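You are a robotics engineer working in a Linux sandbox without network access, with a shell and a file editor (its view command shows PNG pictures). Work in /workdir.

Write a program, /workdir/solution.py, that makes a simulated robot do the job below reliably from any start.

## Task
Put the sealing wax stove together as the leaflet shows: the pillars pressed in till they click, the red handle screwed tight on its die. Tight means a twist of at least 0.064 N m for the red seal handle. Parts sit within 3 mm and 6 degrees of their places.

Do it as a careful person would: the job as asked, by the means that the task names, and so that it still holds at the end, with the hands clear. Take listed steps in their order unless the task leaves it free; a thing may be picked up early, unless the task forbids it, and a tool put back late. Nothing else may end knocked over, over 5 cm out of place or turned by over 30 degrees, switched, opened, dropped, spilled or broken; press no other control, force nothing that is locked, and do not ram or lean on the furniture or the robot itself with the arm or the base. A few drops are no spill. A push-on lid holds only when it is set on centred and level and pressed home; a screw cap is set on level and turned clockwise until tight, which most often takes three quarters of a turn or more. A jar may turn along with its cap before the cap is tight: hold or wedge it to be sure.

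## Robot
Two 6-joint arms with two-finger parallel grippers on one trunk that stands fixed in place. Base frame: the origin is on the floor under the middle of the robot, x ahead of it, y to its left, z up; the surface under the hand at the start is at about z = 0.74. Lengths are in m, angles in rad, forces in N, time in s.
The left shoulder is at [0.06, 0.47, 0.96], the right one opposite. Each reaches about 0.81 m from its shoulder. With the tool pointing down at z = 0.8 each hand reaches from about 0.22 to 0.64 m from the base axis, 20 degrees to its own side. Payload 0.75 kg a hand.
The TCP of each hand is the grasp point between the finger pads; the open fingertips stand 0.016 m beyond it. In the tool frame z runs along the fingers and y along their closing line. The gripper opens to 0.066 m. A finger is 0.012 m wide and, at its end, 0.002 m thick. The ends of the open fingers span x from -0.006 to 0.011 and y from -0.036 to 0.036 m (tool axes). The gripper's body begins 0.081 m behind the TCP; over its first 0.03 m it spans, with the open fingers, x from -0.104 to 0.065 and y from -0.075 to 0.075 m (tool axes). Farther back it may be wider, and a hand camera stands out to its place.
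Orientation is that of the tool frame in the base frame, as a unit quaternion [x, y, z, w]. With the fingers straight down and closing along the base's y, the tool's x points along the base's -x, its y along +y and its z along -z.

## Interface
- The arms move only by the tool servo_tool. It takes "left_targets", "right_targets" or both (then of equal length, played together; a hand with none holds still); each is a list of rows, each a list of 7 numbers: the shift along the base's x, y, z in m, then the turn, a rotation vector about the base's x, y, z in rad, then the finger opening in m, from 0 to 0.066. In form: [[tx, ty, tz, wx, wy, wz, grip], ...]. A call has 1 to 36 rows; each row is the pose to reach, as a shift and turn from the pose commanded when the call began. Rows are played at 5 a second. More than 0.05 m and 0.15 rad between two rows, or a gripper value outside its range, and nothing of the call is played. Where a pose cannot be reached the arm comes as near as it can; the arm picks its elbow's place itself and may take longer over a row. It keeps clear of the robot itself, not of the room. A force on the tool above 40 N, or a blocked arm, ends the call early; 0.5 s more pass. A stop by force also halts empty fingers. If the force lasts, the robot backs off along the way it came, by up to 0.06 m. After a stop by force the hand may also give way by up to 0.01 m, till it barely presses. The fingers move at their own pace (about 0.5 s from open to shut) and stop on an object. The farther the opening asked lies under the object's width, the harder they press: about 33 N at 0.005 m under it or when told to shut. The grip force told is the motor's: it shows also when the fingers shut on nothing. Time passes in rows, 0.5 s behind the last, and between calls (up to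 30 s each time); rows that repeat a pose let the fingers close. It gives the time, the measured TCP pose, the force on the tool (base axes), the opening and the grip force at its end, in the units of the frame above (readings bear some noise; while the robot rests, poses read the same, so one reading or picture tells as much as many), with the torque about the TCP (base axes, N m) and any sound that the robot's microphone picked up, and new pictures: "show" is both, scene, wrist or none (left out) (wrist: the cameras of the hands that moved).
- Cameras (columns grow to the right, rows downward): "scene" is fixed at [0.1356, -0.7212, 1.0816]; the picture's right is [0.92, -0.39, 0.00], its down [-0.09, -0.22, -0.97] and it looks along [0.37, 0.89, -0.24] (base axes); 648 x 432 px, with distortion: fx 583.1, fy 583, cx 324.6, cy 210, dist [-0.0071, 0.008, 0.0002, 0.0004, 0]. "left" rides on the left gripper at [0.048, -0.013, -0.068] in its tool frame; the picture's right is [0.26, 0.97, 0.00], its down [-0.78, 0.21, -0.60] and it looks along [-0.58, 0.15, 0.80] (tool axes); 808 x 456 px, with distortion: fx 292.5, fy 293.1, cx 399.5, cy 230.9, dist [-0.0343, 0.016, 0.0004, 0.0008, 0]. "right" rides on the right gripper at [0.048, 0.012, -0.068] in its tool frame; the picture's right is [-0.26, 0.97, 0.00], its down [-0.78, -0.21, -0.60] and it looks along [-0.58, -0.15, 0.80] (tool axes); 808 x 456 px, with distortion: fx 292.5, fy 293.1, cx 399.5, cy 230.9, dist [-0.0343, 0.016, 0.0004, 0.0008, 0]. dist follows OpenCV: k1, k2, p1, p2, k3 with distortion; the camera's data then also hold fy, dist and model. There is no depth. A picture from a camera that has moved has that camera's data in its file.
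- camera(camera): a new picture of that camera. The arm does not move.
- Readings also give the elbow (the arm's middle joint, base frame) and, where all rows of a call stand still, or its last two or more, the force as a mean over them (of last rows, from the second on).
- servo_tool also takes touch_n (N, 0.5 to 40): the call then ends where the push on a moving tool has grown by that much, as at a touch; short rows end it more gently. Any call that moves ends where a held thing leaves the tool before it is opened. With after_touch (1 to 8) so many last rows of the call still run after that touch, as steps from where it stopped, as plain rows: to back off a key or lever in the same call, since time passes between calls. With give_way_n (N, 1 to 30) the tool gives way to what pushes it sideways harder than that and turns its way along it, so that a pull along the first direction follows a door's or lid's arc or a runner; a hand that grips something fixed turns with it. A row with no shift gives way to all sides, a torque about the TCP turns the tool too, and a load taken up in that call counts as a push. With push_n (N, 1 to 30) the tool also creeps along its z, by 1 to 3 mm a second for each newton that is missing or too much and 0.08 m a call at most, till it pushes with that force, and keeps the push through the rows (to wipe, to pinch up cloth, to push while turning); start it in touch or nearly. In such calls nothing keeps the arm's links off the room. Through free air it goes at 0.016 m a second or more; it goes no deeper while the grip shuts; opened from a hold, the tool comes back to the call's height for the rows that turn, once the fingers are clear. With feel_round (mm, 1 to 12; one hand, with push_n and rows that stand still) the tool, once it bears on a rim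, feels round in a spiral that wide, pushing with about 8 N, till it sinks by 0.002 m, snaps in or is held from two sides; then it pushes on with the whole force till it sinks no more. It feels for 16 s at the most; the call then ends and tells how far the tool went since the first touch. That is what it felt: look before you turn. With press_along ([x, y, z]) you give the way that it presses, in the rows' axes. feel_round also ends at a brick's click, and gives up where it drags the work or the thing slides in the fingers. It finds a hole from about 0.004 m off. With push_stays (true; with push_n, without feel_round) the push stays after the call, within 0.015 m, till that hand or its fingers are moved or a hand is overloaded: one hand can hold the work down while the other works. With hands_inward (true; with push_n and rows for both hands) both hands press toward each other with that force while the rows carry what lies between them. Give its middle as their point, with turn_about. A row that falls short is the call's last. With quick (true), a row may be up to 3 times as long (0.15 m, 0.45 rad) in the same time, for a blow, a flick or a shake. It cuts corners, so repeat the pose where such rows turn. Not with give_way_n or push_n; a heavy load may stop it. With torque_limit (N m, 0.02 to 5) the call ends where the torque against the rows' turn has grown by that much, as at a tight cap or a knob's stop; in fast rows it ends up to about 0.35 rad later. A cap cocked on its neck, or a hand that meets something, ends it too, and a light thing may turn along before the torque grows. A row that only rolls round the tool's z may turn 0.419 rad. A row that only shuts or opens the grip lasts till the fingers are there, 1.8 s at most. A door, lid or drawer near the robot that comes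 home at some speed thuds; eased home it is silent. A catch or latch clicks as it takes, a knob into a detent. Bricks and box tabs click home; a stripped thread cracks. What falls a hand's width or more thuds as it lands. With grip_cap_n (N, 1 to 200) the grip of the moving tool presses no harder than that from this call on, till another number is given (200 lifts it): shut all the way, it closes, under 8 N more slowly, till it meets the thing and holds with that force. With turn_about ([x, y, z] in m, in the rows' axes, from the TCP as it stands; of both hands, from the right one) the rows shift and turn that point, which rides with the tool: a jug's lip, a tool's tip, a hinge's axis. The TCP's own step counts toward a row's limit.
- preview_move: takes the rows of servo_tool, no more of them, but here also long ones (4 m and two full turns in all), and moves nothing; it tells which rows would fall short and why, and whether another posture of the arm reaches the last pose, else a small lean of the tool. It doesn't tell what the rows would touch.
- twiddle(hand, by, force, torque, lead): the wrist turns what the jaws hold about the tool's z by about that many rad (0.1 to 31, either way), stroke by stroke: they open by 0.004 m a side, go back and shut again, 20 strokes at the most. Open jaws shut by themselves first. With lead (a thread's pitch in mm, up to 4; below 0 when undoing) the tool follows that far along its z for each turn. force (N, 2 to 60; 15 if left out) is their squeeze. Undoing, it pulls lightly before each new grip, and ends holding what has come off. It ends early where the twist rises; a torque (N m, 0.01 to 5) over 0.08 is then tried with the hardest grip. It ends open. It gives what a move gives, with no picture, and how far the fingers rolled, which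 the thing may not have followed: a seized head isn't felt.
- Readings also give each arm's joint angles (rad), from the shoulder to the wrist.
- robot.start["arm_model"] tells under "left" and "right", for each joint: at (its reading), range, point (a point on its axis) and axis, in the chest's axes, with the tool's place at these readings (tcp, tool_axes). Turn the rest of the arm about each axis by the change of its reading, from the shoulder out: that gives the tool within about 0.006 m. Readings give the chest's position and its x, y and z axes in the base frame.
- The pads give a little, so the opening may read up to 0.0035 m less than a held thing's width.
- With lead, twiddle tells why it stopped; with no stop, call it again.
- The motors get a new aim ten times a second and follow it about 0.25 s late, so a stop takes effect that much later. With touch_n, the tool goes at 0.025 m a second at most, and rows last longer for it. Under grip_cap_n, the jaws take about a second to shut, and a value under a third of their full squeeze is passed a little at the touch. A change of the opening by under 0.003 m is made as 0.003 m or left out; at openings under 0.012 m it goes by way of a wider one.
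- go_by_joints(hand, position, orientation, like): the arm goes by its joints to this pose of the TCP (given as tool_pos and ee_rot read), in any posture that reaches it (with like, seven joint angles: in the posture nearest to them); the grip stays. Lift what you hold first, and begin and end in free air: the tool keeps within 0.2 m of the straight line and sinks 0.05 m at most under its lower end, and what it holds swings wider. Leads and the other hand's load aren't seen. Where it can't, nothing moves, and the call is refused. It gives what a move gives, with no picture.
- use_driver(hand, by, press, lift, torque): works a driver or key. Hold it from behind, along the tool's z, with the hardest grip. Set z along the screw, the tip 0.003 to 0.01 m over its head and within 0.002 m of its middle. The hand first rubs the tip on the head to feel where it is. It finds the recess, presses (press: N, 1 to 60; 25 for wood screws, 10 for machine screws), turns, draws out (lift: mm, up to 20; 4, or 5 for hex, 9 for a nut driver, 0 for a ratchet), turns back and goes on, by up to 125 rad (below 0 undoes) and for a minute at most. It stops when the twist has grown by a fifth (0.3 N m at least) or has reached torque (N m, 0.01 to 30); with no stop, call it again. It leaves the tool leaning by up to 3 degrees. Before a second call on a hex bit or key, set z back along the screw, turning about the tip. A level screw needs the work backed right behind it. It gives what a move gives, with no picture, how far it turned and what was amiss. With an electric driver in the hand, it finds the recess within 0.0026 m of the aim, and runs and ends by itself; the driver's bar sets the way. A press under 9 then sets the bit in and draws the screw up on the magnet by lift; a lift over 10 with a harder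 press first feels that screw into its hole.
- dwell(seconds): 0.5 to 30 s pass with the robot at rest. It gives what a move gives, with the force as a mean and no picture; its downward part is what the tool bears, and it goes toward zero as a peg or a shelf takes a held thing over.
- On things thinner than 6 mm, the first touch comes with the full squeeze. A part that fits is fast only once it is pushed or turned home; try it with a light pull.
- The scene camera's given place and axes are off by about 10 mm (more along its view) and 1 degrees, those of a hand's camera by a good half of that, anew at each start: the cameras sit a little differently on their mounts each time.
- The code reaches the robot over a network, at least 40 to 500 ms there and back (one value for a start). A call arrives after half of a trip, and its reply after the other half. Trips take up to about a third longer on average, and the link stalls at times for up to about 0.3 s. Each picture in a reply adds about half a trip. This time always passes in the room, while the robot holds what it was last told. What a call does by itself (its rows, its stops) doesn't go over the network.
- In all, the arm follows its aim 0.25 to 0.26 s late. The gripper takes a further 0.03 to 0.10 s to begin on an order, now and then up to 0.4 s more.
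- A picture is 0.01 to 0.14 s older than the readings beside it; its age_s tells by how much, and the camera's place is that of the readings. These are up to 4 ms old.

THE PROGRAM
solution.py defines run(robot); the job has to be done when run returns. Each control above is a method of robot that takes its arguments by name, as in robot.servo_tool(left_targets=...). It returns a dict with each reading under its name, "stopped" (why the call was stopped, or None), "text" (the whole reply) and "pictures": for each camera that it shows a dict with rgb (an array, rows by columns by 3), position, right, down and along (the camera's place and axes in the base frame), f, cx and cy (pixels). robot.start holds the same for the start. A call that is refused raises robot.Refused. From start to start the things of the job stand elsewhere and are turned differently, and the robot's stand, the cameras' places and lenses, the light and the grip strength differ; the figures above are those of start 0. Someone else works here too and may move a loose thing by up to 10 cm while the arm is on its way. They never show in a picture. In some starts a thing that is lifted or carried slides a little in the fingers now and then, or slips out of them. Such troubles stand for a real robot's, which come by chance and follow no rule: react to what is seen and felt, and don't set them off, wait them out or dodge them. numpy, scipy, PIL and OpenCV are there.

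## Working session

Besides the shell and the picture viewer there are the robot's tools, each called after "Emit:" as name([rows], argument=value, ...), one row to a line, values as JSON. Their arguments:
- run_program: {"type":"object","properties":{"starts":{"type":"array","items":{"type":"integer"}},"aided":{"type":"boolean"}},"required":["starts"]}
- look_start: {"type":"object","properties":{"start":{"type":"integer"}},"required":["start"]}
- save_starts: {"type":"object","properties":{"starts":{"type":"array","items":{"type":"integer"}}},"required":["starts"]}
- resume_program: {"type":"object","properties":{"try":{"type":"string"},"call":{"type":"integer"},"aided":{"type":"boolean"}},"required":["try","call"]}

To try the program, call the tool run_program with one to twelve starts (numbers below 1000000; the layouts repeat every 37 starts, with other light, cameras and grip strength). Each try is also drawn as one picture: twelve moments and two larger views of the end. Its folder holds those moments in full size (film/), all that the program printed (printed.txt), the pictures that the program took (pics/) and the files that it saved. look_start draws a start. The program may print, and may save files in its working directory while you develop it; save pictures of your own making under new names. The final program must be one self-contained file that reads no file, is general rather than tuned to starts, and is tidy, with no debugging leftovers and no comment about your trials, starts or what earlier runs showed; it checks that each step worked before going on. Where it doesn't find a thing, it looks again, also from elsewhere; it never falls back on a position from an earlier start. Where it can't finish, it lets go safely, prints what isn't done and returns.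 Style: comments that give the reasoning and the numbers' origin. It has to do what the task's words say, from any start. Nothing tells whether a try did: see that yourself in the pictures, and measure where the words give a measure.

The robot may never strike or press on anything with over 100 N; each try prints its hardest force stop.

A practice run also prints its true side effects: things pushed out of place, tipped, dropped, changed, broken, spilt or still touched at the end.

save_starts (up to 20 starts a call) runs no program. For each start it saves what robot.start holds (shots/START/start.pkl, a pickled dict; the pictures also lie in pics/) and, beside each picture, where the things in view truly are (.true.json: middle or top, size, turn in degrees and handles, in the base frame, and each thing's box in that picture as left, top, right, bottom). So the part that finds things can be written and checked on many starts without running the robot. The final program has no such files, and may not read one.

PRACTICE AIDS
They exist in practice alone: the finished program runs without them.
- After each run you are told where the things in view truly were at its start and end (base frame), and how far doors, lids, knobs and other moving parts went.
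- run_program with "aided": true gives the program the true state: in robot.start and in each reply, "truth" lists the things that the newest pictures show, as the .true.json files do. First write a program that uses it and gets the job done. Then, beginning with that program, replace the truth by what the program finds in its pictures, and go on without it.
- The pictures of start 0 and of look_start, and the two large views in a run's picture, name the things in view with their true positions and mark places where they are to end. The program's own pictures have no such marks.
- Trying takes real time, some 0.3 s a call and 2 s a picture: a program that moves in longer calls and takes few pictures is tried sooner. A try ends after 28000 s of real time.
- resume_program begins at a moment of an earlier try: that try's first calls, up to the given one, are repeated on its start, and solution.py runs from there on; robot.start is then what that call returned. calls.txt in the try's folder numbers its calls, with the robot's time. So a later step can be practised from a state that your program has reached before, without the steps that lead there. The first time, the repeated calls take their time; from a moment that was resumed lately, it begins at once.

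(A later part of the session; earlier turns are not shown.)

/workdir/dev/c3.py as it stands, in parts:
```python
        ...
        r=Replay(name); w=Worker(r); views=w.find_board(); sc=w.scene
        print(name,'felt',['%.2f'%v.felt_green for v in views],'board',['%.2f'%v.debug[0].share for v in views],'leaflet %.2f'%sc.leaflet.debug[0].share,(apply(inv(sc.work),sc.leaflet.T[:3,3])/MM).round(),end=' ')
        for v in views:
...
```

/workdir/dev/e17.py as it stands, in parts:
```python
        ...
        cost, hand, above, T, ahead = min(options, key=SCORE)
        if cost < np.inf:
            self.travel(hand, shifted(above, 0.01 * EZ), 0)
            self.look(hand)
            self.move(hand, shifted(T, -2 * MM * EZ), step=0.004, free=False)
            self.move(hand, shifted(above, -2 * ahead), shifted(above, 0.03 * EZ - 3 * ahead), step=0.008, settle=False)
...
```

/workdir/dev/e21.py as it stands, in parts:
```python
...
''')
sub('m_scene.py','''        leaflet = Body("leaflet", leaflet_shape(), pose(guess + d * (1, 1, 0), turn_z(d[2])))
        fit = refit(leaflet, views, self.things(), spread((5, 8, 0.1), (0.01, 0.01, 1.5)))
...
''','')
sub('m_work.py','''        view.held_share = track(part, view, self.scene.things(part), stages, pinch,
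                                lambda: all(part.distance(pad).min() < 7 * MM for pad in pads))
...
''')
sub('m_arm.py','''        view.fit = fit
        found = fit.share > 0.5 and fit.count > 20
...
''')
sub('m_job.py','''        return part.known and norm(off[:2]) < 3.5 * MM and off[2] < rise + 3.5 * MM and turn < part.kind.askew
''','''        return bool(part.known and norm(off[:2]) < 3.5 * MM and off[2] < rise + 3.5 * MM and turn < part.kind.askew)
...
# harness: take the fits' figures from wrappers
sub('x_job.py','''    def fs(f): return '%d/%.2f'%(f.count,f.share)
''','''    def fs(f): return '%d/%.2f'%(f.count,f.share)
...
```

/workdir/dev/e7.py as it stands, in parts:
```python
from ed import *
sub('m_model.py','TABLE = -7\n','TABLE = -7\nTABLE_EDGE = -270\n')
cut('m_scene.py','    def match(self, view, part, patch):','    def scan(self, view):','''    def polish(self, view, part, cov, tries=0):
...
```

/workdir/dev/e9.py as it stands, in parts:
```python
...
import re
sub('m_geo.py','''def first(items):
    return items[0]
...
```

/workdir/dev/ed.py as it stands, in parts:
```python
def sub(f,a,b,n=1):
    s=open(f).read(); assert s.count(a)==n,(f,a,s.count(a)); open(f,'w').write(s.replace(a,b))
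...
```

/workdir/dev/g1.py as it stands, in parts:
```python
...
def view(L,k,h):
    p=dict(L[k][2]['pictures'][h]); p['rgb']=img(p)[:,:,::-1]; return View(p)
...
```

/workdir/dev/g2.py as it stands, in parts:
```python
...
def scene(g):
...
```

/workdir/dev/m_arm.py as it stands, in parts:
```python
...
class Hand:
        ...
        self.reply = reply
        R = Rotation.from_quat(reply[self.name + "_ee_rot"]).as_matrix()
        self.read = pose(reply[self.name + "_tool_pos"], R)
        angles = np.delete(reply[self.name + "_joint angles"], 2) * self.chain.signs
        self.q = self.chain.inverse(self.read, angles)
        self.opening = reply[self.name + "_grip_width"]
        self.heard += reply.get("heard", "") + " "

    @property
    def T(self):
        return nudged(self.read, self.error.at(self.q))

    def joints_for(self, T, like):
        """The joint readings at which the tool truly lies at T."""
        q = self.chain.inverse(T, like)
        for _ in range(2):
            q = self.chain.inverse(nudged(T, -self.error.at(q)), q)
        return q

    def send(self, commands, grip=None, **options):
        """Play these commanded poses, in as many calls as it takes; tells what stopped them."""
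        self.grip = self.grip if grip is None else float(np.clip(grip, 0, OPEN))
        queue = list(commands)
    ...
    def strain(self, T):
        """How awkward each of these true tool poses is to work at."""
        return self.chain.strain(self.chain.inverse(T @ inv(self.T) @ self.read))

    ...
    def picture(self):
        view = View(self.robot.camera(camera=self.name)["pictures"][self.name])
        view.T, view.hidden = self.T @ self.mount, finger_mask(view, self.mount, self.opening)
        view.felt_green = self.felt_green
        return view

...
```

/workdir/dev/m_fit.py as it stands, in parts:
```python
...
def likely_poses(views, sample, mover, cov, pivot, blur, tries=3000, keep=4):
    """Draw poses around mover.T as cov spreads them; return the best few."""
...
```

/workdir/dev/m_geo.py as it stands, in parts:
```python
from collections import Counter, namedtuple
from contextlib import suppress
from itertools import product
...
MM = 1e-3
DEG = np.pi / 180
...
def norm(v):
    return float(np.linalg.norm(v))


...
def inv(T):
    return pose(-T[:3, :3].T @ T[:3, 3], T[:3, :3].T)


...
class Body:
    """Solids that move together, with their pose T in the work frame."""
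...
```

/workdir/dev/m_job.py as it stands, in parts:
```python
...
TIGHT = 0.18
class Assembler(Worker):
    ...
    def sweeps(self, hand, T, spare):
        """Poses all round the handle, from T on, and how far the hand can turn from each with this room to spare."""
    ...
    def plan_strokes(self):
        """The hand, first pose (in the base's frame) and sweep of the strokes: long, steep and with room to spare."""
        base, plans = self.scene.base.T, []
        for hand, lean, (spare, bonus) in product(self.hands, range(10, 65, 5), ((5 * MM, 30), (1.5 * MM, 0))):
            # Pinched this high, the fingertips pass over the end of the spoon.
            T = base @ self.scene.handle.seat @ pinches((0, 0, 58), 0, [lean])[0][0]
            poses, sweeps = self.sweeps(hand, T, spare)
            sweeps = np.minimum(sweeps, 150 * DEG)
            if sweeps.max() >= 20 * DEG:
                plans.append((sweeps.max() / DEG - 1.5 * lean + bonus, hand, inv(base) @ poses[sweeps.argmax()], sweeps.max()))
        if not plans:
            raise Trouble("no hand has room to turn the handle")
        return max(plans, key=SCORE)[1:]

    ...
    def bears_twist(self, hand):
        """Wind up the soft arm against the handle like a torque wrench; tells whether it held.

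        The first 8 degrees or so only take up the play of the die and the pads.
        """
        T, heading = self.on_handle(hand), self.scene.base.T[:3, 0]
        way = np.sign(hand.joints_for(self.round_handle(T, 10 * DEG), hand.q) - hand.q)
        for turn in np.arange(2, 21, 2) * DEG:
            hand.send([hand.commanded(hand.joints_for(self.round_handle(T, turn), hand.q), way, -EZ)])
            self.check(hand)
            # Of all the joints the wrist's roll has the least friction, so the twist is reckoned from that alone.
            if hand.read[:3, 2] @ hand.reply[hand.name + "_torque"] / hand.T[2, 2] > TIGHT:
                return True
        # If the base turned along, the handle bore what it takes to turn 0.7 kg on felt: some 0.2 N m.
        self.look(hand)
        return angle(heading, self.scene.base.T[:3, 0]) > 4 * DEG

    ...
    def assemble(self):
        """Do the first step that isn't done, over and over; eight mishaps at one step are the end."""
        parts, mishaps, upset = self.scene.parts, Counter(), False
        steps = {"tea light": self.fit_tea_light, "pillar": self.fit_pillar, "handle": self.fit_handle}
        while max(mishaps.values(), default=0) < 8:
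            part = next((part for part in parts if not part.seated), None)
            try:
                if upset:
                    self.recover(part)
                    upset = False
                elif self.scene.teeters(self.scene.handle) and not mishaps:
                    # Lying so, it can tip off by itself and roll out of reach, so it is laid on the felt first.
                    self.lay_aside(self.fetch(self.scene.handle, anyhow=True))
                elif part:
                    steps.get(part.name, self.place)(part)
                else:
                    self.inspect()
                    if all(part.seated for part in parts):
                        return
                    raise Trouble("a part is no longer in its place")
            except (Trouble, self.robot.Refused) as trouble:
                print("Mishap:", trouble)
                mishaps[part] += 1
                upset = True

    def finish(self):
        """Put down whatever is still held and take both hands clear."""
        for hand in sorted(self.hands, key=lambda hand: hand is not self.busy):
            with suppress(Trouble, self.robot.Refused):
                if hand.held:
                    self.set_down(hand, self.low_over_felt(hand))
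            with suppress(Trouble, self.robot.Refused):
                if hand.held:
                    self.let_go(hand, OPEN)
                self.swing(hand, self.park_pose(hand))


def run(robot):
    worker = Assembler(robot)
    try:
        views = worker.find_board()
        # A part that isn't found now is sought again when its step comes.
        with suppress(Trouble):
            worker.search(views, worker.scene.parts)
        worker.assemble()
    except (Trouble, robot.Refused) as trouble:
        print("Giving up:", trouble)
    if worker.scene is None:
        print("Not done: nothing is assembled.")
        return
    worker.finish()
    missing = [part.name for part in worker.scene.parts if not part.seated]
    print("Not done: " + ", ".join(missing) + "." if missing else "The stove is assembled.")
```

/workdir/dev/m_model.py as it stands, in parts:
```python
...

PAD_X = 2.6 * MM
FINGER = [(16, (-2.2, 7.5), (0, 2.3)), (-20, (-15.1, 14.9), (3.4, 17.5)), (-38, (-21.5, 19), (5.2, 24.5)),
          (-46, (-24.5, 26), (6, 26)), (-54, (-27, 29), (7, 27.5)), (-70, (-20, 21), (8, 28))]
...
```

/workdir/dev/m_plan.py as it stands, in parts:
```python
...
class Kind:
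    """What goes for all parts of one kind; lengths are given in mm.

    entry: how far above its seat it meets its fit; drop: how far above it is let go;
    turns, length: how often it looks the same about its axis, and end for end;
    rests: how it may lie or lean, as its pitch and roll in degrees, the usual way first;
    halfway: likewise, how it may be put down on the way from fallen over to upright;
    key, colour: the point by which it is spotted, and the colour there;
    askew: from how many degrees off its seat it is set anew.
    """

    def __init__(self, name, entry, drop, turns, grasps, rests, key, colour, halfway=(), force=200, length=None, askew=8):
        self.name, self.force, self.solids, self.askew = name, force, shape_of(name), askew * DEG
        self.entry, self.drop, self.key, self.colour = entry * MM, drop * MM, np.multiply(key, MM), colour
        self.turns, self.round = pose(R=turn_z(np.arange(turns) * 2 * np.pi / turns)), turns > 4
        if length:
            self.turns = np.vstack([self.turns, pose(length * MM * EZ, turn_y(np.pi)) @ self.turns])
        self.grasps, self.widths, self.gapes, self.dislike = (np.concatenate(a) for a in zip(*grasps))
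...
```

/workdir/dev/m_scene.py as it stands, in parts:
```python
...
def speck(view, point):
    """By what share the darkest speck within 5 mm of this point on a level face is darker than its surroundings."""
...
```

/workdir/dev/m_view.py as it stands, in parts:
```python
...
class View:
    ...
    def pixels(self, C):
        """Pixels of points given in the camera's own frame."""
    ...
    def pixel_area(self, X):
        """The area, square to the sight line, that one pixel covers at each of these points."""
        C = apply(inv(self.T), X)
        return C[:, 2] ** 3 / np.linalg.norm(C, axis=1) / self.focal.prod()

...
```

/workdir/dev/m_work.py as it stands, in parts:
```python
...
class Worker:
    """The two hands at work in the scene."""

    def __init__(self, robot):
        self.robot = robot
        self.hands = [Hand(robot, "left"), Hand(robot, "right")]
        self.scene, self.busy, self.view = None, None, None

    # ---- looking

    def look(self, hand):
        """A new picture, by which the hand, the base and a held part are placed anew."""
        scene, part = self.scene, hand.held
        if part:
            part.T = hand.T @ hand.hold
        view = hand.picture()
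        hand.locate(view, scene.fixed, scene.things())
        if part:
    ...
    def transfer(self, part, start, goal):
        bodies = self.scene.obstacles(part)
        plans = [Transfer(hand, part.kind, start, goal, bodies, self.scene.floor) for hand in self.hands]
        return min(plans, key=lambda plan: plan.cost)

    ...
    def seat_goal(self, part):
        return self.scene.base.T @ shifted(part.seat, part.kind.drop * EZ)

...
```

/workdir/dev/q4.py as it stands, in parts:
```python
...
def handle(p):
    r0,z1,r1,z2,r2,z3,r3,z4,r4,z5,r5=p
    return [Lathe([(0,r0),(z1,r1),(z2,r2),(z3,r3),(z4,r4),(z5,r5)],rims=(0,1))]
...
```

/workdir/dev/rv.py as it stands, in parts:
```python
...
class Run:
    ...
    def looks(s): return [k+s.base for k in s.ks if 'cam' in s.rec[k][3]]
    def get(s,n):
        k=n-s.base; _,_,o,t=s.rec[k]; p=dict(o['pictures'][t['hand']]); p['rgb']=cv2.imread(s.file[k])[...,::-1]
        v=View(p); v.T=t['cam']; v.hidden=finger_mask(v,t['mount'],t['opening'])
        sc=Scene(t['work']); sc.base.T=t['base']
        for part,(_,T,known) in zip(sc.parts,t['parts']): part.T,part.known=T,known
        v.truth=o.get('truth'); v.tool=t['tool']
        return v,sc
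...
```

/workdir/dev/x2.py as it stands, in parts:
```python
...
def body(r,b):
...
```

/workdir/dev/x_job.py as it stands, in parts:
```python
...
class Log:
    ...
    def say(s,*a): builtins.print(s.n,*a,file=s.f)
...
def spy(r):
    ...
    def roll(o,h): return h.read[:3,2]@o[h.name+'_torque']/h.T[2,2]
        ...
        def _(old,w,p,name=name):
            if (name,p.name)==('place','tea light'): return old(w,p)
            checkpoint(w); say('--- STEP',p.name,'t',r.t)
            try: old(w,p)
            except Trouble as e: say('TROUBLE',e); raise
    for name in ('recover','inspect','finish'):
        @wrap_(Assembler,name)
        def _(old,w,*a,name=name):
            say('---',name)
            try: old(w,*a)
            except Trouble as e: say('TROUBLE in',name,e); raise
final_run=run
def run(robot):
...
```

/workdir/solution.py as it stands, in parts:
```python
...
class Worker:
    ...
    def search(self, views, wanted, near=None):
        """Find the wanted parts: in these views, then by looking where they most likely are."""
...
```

View /workdir/v/a.png

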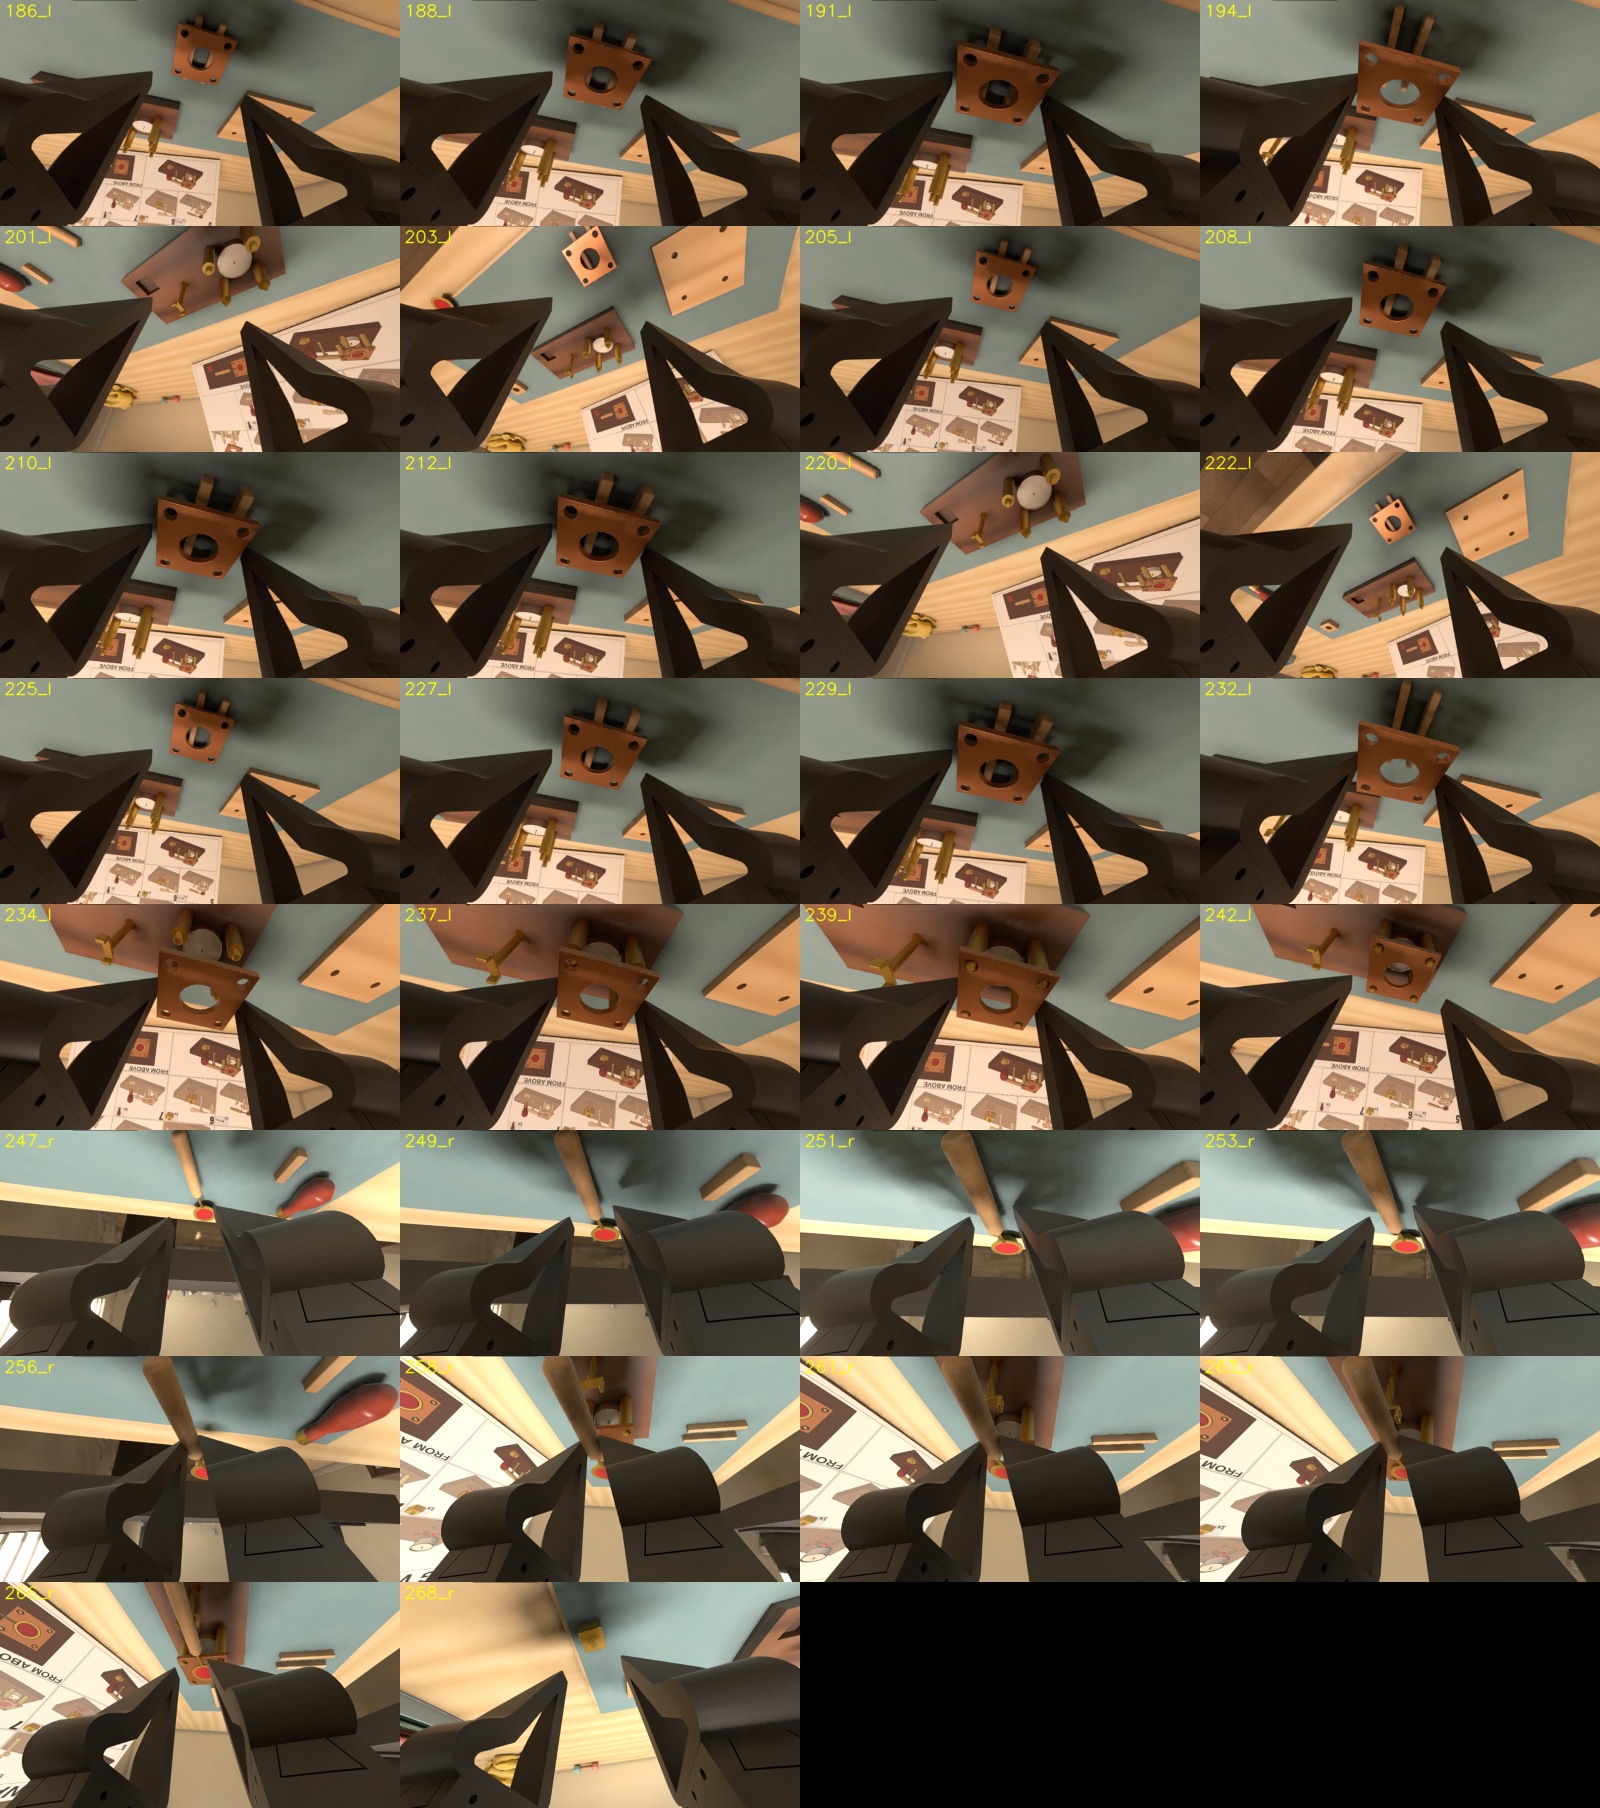

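View /workdir/v/b.png

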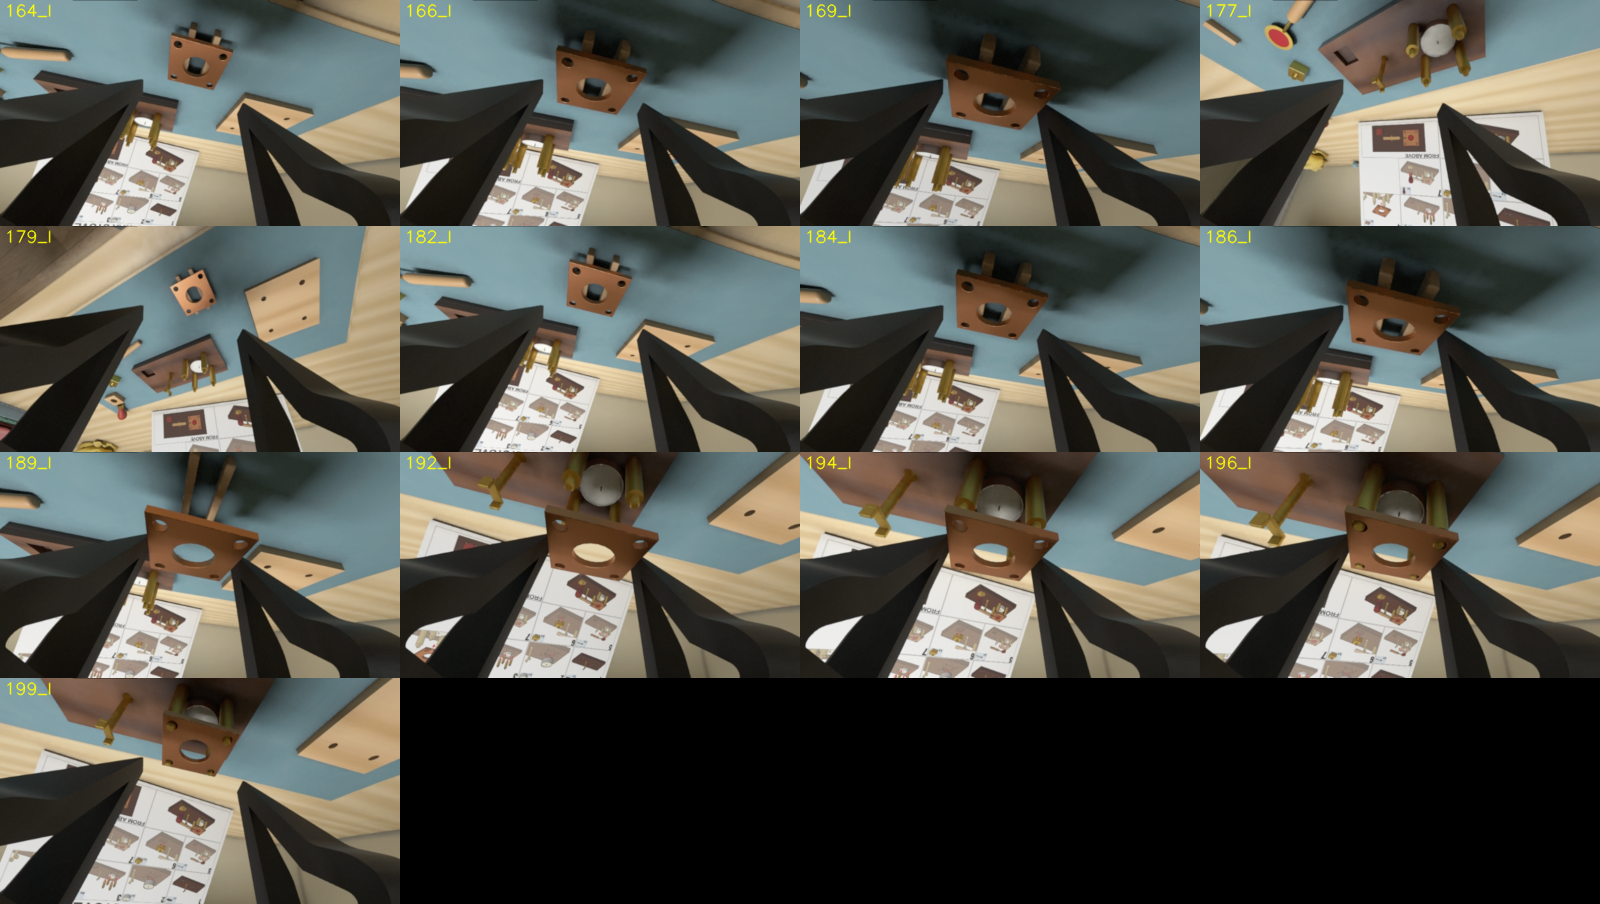

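```bash
cd /workdir/dev; cat > un.py <<'E'
import ast,collections,re
src=open('/workdir/solution.py').read(); t=ast.parse(src)
loads=collections.Counter(); stores=set()
for n in ast.walk(t):
    if isinstance(n,ast.Name):
        if isinstance(n.ctx,ast.Load): loads[n.id]+=1
    elif isinstance(n,ast.Attribute):
        if isinstance(n.ctx,ast.Load): loads[n.attr]+=1
        else: stores.add(n.attr)
    elif isinstance(n,(ast.FunctionDef,ast.ClassDef)): stores.add(n.name)
    elif isinstance(n,ast.alias): stores.add(n.asname or n.name)
for n in t.body:
    if isinstance(n,ast.Assign):
        for m in ast.walk(n):
            if isinstance(m,ast.Name) and isinstance(m.ctx,ast.Store): stores.add(m.id)
print('unused',sorted(s for s in stores if not loads[s]))
for f in ast.walk(t):
    if isinstance(f,ast.FunctionDef):
        L={n.id for n in ast.walk(f) if isinstance(n,ast.Name) and isinstance(n.ctx,ast.Load)}
        S={n.id for n in ast.walk(f) if isinstance(n,ast.Name) and isinstance(n.ctx,ast.Store)}|{a.arg for a in f.args.args}
        u=S-L-{'_','self'}
        if u: print(f.name,u)
for k,l in enumerate(src.split('\n')):
    if len(l)>120: print(k+1,len(l),l.strip())
print([l for l in src.split('\n') if '#' in l and re.search(r'trial|start \d|layout|earlier run|debug',l,re.I)])
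E
python un.py; grep -n -B3 -A2 '^# ------' ../solution.py | head -70; grep -n "\.goal\b" m_*.py x_*.py | head
```

```text
unused ['PAD_X', 'run']
edges {'eye', 'step'}
1096 129 starts += likely_poses([view], sample, view, 2 * cov, pivot, 3) + likely_poses([view], sample, view, cov, pivot, 1.5)
1223 122 def __init__(self, name, entry, drop, turns, grasps, rests, key, colour, halfway=(), force=200, length=None, askew=8):
1440 122 lo, hi = (np.clip(a, 0, (view.width - 1, view.height - 1)).astype(int) // 2 for a in (uv.min(0) - 20, uv.max(0) + 20))
1452 123 face = cv2.remap(view.rgb.mean(2).astype(np.float32), uv.reshape(37, 37, 2).astype(np.float32), None, cv2.INTER_LINEAR)
1524 121 return [Body(body.name, body.bulk[:1], body.T) for body in [self.rack, self.base] + [self.hob] * self.hob.seated]
1551 124 count, label = cv2.connectedComponents(cv2.morphologyEx(mask.astype(np.uint8), cv2.MORPH_OPEN, np.ones((3, 3))))
1554 122 found[colour] = [p for p in patches if 1e-4 < 4 * view.pixel_area(X[p[:, 1] // 2, p[:, 0] // 2]).sum() < 6e-3]
1618 121 needed = np.interp(norm(part.middle - view.eye), (0.22, 0.3, 0.42, 0.5), (1.15, 1.4, 1.4, 2)) if whole else 2
2015 122 return cost if cost == np.inf else cost + self.transfer(part, poses[k], self.seat_goal(part)).cost - onward[k]
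2240 124 fine = (hand.strain(poses) < 1.6) & (q[:, 2] - hand.chain.crank > 0.6) & (np.abs(q - np.roll(q, 1, 0)).max(1) < 0.3)
2253 127 plans.append((sweeps.max() / DEG - 1.5 * lean + bonus, hand, inv(base) @ poses[sweeps.argmax()], sweeps.max()))
[]
15-SCORE = itemgetter(0)  # candidates are tuples that begin with their score
16-
17-
18:# ------------------------------------------------------------------ poses
19-# A pose is a 4x4 matrix.  A small change of pose is six numbers: a shift,
20-# then a rotation vector about a stated pivot, both in the outer frame.
--
90-    return (a + period / 2) % period - period / 2
91-
92-
93:# ----------------------------------------------------------------- solids
94-# Each solid tells its edges as seen from an eye (points and tangents), which
95-# sight lines it blocks, and how far points are from it.
--
313-        return np.vstack([s.edges(eye, step)[0] for s in self.bulk for eye in np.vstack([np.eye(3), -np.eye(3)])])
314-
315-
316:# --------------------------------------------------------------- pictures
317-
318-class View:
--
397-        return s[3:-3][best] + np.clip(fine, -0.25, 0.25), peak
398-
399-
400:# ------------------------------------------------------------------ the kit
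401-# The work frame has its origin on the felt under the middle of the walnut base,
402-# x away from the robot, y to its left, z up.  All sizes are the kit's own, in mm,
--
475-            rod((0, 0, 16.1), (1, 0, 16.1), [(39.7, 3.85), (44.5, 5.95), (104, 5.95), (105.6, 5.1)], rims=(0,))]
476-
477-
478:# ----------------------------------------------------------------- the hand
479-# Tool frame, mm.  A finger is a wedge whose end is 9.7 wide about x = 2.6.
480-# Its cross-sections are: z, the span of x, and the span of y from its inner face.
--
526-    return np.vstack([on_finger(FINGER_SKIN, side, opening) for side in (-1, 1)] + [HOUSING_SKIN])
527-
528-
529:# ------------------------------------------------- fitting shapes to pictures
530-
531-# Edges are found to about 0.3 px, but some ten neighbours err alike.
--
726-    return cv2.dilate(mask, np.ones((9, 9), np.uint8)) > 0
727-
728-
729:# ------------------------------------------------------------ the arm's build
730-# Six joints, all right-handed: waist (z), shoulder (y), elbow (y), forearm (z),
731-# wrist (y), roll (z).  At zero the arm points straight up.
--
886-        self.cov = self.cov - gain @ (prior - after) @ gain.T
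887-
888-
889:# ------------------------------------------------------------ moving one hand
890-
891-OPEN = 0.066
--
1100-        view.T = self.T @ self.mount
1101-
1102-
1103:# ---------------------------------------------------------- finding things
1104-
1105-def tints(view):
--
1187-    return work
1188-
1189-
1190:# -------------------------------------------------------- ways to hold a part
1191-
1192-PINCH = np.array([2.6, 0, 12]) * MM  # where the pads bear: 4 mm behind the fingertips
--
m_plan.py:193:        self.hand, self.goal = hand, goal
```

```bash
cd /workdir/dev; cat > e22.py <<'E'
from ed import *
sub('m_geo.py','from collections import Counter, namedtuple\n','''"""Put the sealing wax stove together with two soft arms and their hand cameras.

The arms' readings are millimetres and degrees off, while the kit's fits have a
millimetre of play.  So the kit is modelled as solids, and before each fine move
their edges are fitted to a new picture: the board's fixtures tell where the hand
truly is, and the parts are placed in the same picture.

The steps follow the leaflet: tea light, four pillars, hob, spoon, die, handle.
Each is checked by sight, sound or feel; a part that is lost or sits badly is
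sought and set anew.  The file runs from geometry through seeing and moving to the job.
"""
from collections import Counter, namedtuple
''')
sub('m_model.py','PAD_X = 2.6 * MM\n','')
sub('m_plan.py','self.hand, self.goal = hand, goal','self.hand = hand')
sub('m_arm.py','''            starts += likely_poses([view], sample, view, 2 * cov, pivot, 3) + likely_poses([view], sample, view, cov, pivot, 1.5)
''','''            for width, blur in ((2, 3), (1, 1.5)):
                starts += likely_poses([view], sample, view, width * cov, pivot, blur)
''')
sub('m_plan.py','''rests, key, colour, halfway=(), force=200, length=None, askew=8):''','''rests, key, colour,
                 halfway=(), force=200, length=None, askew=8):''')
sub('m_plan.py','''    askew: from how many degrees off its seat it is set anew.
''','''    grasps: its pinches; force: the cap on the grip, in N;
    askew: from how many degrees off its seat it is set anew.
''')
sub('m_scene.py','''    lo, hi = (np.clip(a, 0, (view.width - 1, view.height - 1)).astype(int) // 2 for a in (uv.min(0) - 20, uv.max(0) + 20))
''','''    lo, hi = np.clip([uv.min(0) - 20, uv.max(0) + 20], 0, (view.width - 1, view.height - 1)).astype(int) // 2
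''')
sub('m_scene.py','''    face = cv2.remap(view.rgb.mean(2).astype(np.float32), uv.reshape(37, 37, 2).astype(np.float32), None, cv2.INTER_LINEAR)
''','''    face = cv2.remap(view.rgb.mean(2), uv.reshape(37, 37, 2).astype(np.float32), None, cv2.INTER_LINEAR)
''')
sub('m_scene.py','''        return [Body(body.name, body.bulk[:1], body.T) for body in [self.rack, self.base] + [self.hob] * self.hob.seated]
''','''        bodies = [self.rack, self.base] + [self.hob] * self.hob.seated
        return [Body(body.name, body.bulk[:1], body.T) for body in bodies]
''')
sub('m_scene.py','''            count, label = cv2.connectedComponents(cv2.morphologyEx(mask.astype(np.uint8), cv2.MORPH_OPEN, np.ones((3, 3))))
            # Parts cover from 3 to 35 square cm.
            patches = [uv[label == k] for k in range(1, count)]
            found[colour] = [p for p in patches if 1e-4 < 4 * view.pixel_area(X[p[:, 1] // 2, p[:, 0] // 2]).sum() < 6e-3]
''','''            mask = cv2.morphologyEx(mask.astype(np.uint8), cv2.MORPH_OPEN, np.ones((3, 3)))
            count, label = cv2.connectedComponents(mask)
            # Parts cover from 3 to 35 square cm; each sample stands for four pixels.
            found[colour] = [uv[label == k] for k in range(1, count)
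                             if 1e-4 < 4 * view.pixel_area(X[label == k]).sum() < 6e-3]
''')
sub('m_scene.py','''            needed = np.interp(norm(part.middle - view.eye), (0.22, 0.3, 0.42, 0.5), (1.15, 1.4, 1.4, 2)) if whole else 2
''','''            distance = norm(part.middle - view.eye)
            needed = np.interp(distance, (0.22, 0.3, 0.42, 0.5), (1.15, 1.4, 1.4, 2)) if whole else 2
''')
sub('m_work.py','''            return cost if cost == np.inf else cost + self.transfer(part, poses[k], self.seat_goal(part)).cost - onward[k]
''','''            if cost < np.inf:
                cost += self.transfer(part, poses[k], self.seat_goal(part)).cost - onward[k]
            return cost
''')
sub('m_job.py','''        fine = (hand.strain(poses) < 1.6) & (q[:, 2] - hand.chain.crank > 0.6) & (np.abs(q - np.roll(q, 1, 0)).max(1) < 0.3)
''','''        smooth = (q[:, 2] - hand.chain.crank > 0.6) & (np.abs(q - np.roll(q, 1, 0)).max(1) < 0.3)
        fine = smooth & (hand.strain(poses) < 1.6)
''')
sub('m_job.py','''            if sweeps.max() >= 20 * DEG:
                plans.append((sweeps.max() / DEG - 1.5 * lean + bonus, hand, inv(base) @ poses[sweeps.argmax()], sweeps.max()))
''','''            sweep, first = sweeps.max(), inv(base) @ poses[sweeps.argmax()]
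            if sweep >= 20 * DEG:
                plans.append((sweep / DEG - 1.5 * lean + bonus, hand, first, sweep))
''')
sub('m_job.py','''            if hand.read[:3, 2] @ hand.reply[hand.name + "_torque"] / hand.T[2, 2] > TIGHT:
                return True
''','''            twist = hand.read[:3, 2] @ hand.reply[hand.name + "_torque"] / hand.T[2, 2]
            if twist > TIGHT:
                print("The handle bears a twist of %.2f N m." % twist)
                return True
''')
sub('m_work.py','''    # ---- looking
''','''    @property
    def mishaps(self):
        """What may end a step early; numpy raises ValueError where a fit or a plan has nothing to go on."""
        return Trouble, self.robot.Refused, ValueError

    # ---- looking
''')
sub('m_job.py','parts, mishaps, upset = self.scene.parts, Counter(), False','parts, failures, upset = self.scene.parts, Counter(), False')
sub('m_job.py','while max(mishaps.values(), default=0) < 8:','while max(failures.values(), default=0) < 8:')
sub('m_job.py','and not mishaps:','and not failures:')
sub('m_job.py','mishaps[part] += 1','failures[part] += 1')
sub('m_job.py','except (Trouble, self.robot.Refused) as trouble:','except self.mishaps as trouble:')
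sub('m_job.py','with suppress(Trouble, self.robot.Refused):','with suppress(*self.mishaps):',2)
sub('m_job.py','with suppress(Trouble):','with suppress(*worker.mishaps):')
sub('m_job.py','except (Trouble, robot.Refused) as trouble:','except worker.mishaps as trouble:')
sub('m_job.py','''def run(robot):
''','''def run(robot):
    """Find the kit, put it together, take the hands clear and tell how it went."""
''')
sub('x_job.py',"except Trouble as e: say('TROUBLE',e); raise","except Trouble as e: say('TROUBLE',e); raise\n            except ValueError: say('TROUBLE',traceback.format_exc()); raise")
sub('x_job.py',"except Trouble as e: say('TROUBLE in',name,e); raise","except Trouble as e: say('TROUBLE in',name,e); raise\n            except ValueError: say('TROUBLE',traceback.format_exc()); raise")
E
python e22.py; python build.py m_job; python un.py; sed -i "s/,'board',\['%.2f'%v.debug\[0\].share for v in views\],'leaflet %.2f'%sc.leaflet.debug\[0\].share//" c3.py; python c3.py 034_start104 035_start136; python - <<'E'
import sys; sys.path.insert(0,'/workdir/dev')
from rv import *
R=Run('035_start141'); v,sc=R.get(R.looks()[3]); print(speck(v,sc.tea_light.middle))
E
python build.py x_job; cat dg.sh lo.sh
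```

```text
['m_job', 'm_work', 'm_scene', 'm_plan', 'm_find', 'm_arm', 'm_kin', 'm_fit', 'm_model', 'm_view', 'm_geo']
unused ['run']
edges {'eye', 'step'}
[]
034_start104 felt ['0.18', '0.19'] [183. -49.  -7.] | odd 4 red 2 die:1.61* spo:1.51* han:1.51 | odd 3 red 1 tea:1.44* 
035_start136 felt ['0.14', '0.04'] [202.  42.  -7.] | odd 5 red 1 han:1.57 die:1.54* | odd 3 red 2 tea:1.55* 
0.0
['x_job', 'm_job', 'm_work', 'm_scene', 'm_plan', 'm_find', 'm_arm', 'm_kin', 'm_fit', 'm_model', 'm_view', 'm_geo']
#!/bin/bash
# steps and sightings of one run, from the first line that matches $2
grep -E "STEP|TROUBLE|DROP|scan|PLAN|recover|!!${4:+|$4}" /workdir/runs/$1/log.txt | sed 's/moved \[[^]]*\]//;s/slid \[[^]]*\]//' | cut -c1-150 | awk "/$2/{f=1} f" | head -${3:-30}
#!/bin/bash
# digest of a run's log
for d in /workdir/runs/$1; do echo "== $(basename $d) $(tail -1 $d/log.txt)"; grep -E "TROUBLE|PLAN|!!|STROKES|False|scan" $d/log.txt | grep -v "snap None" | cut -c1-${2:-130}; echo "twists $(grep TWIST $d/log.txt | awk '{print $3}' | tr '\n' ' ') snaps $(grep -c 'snap' $d/log.txt)"; done
```

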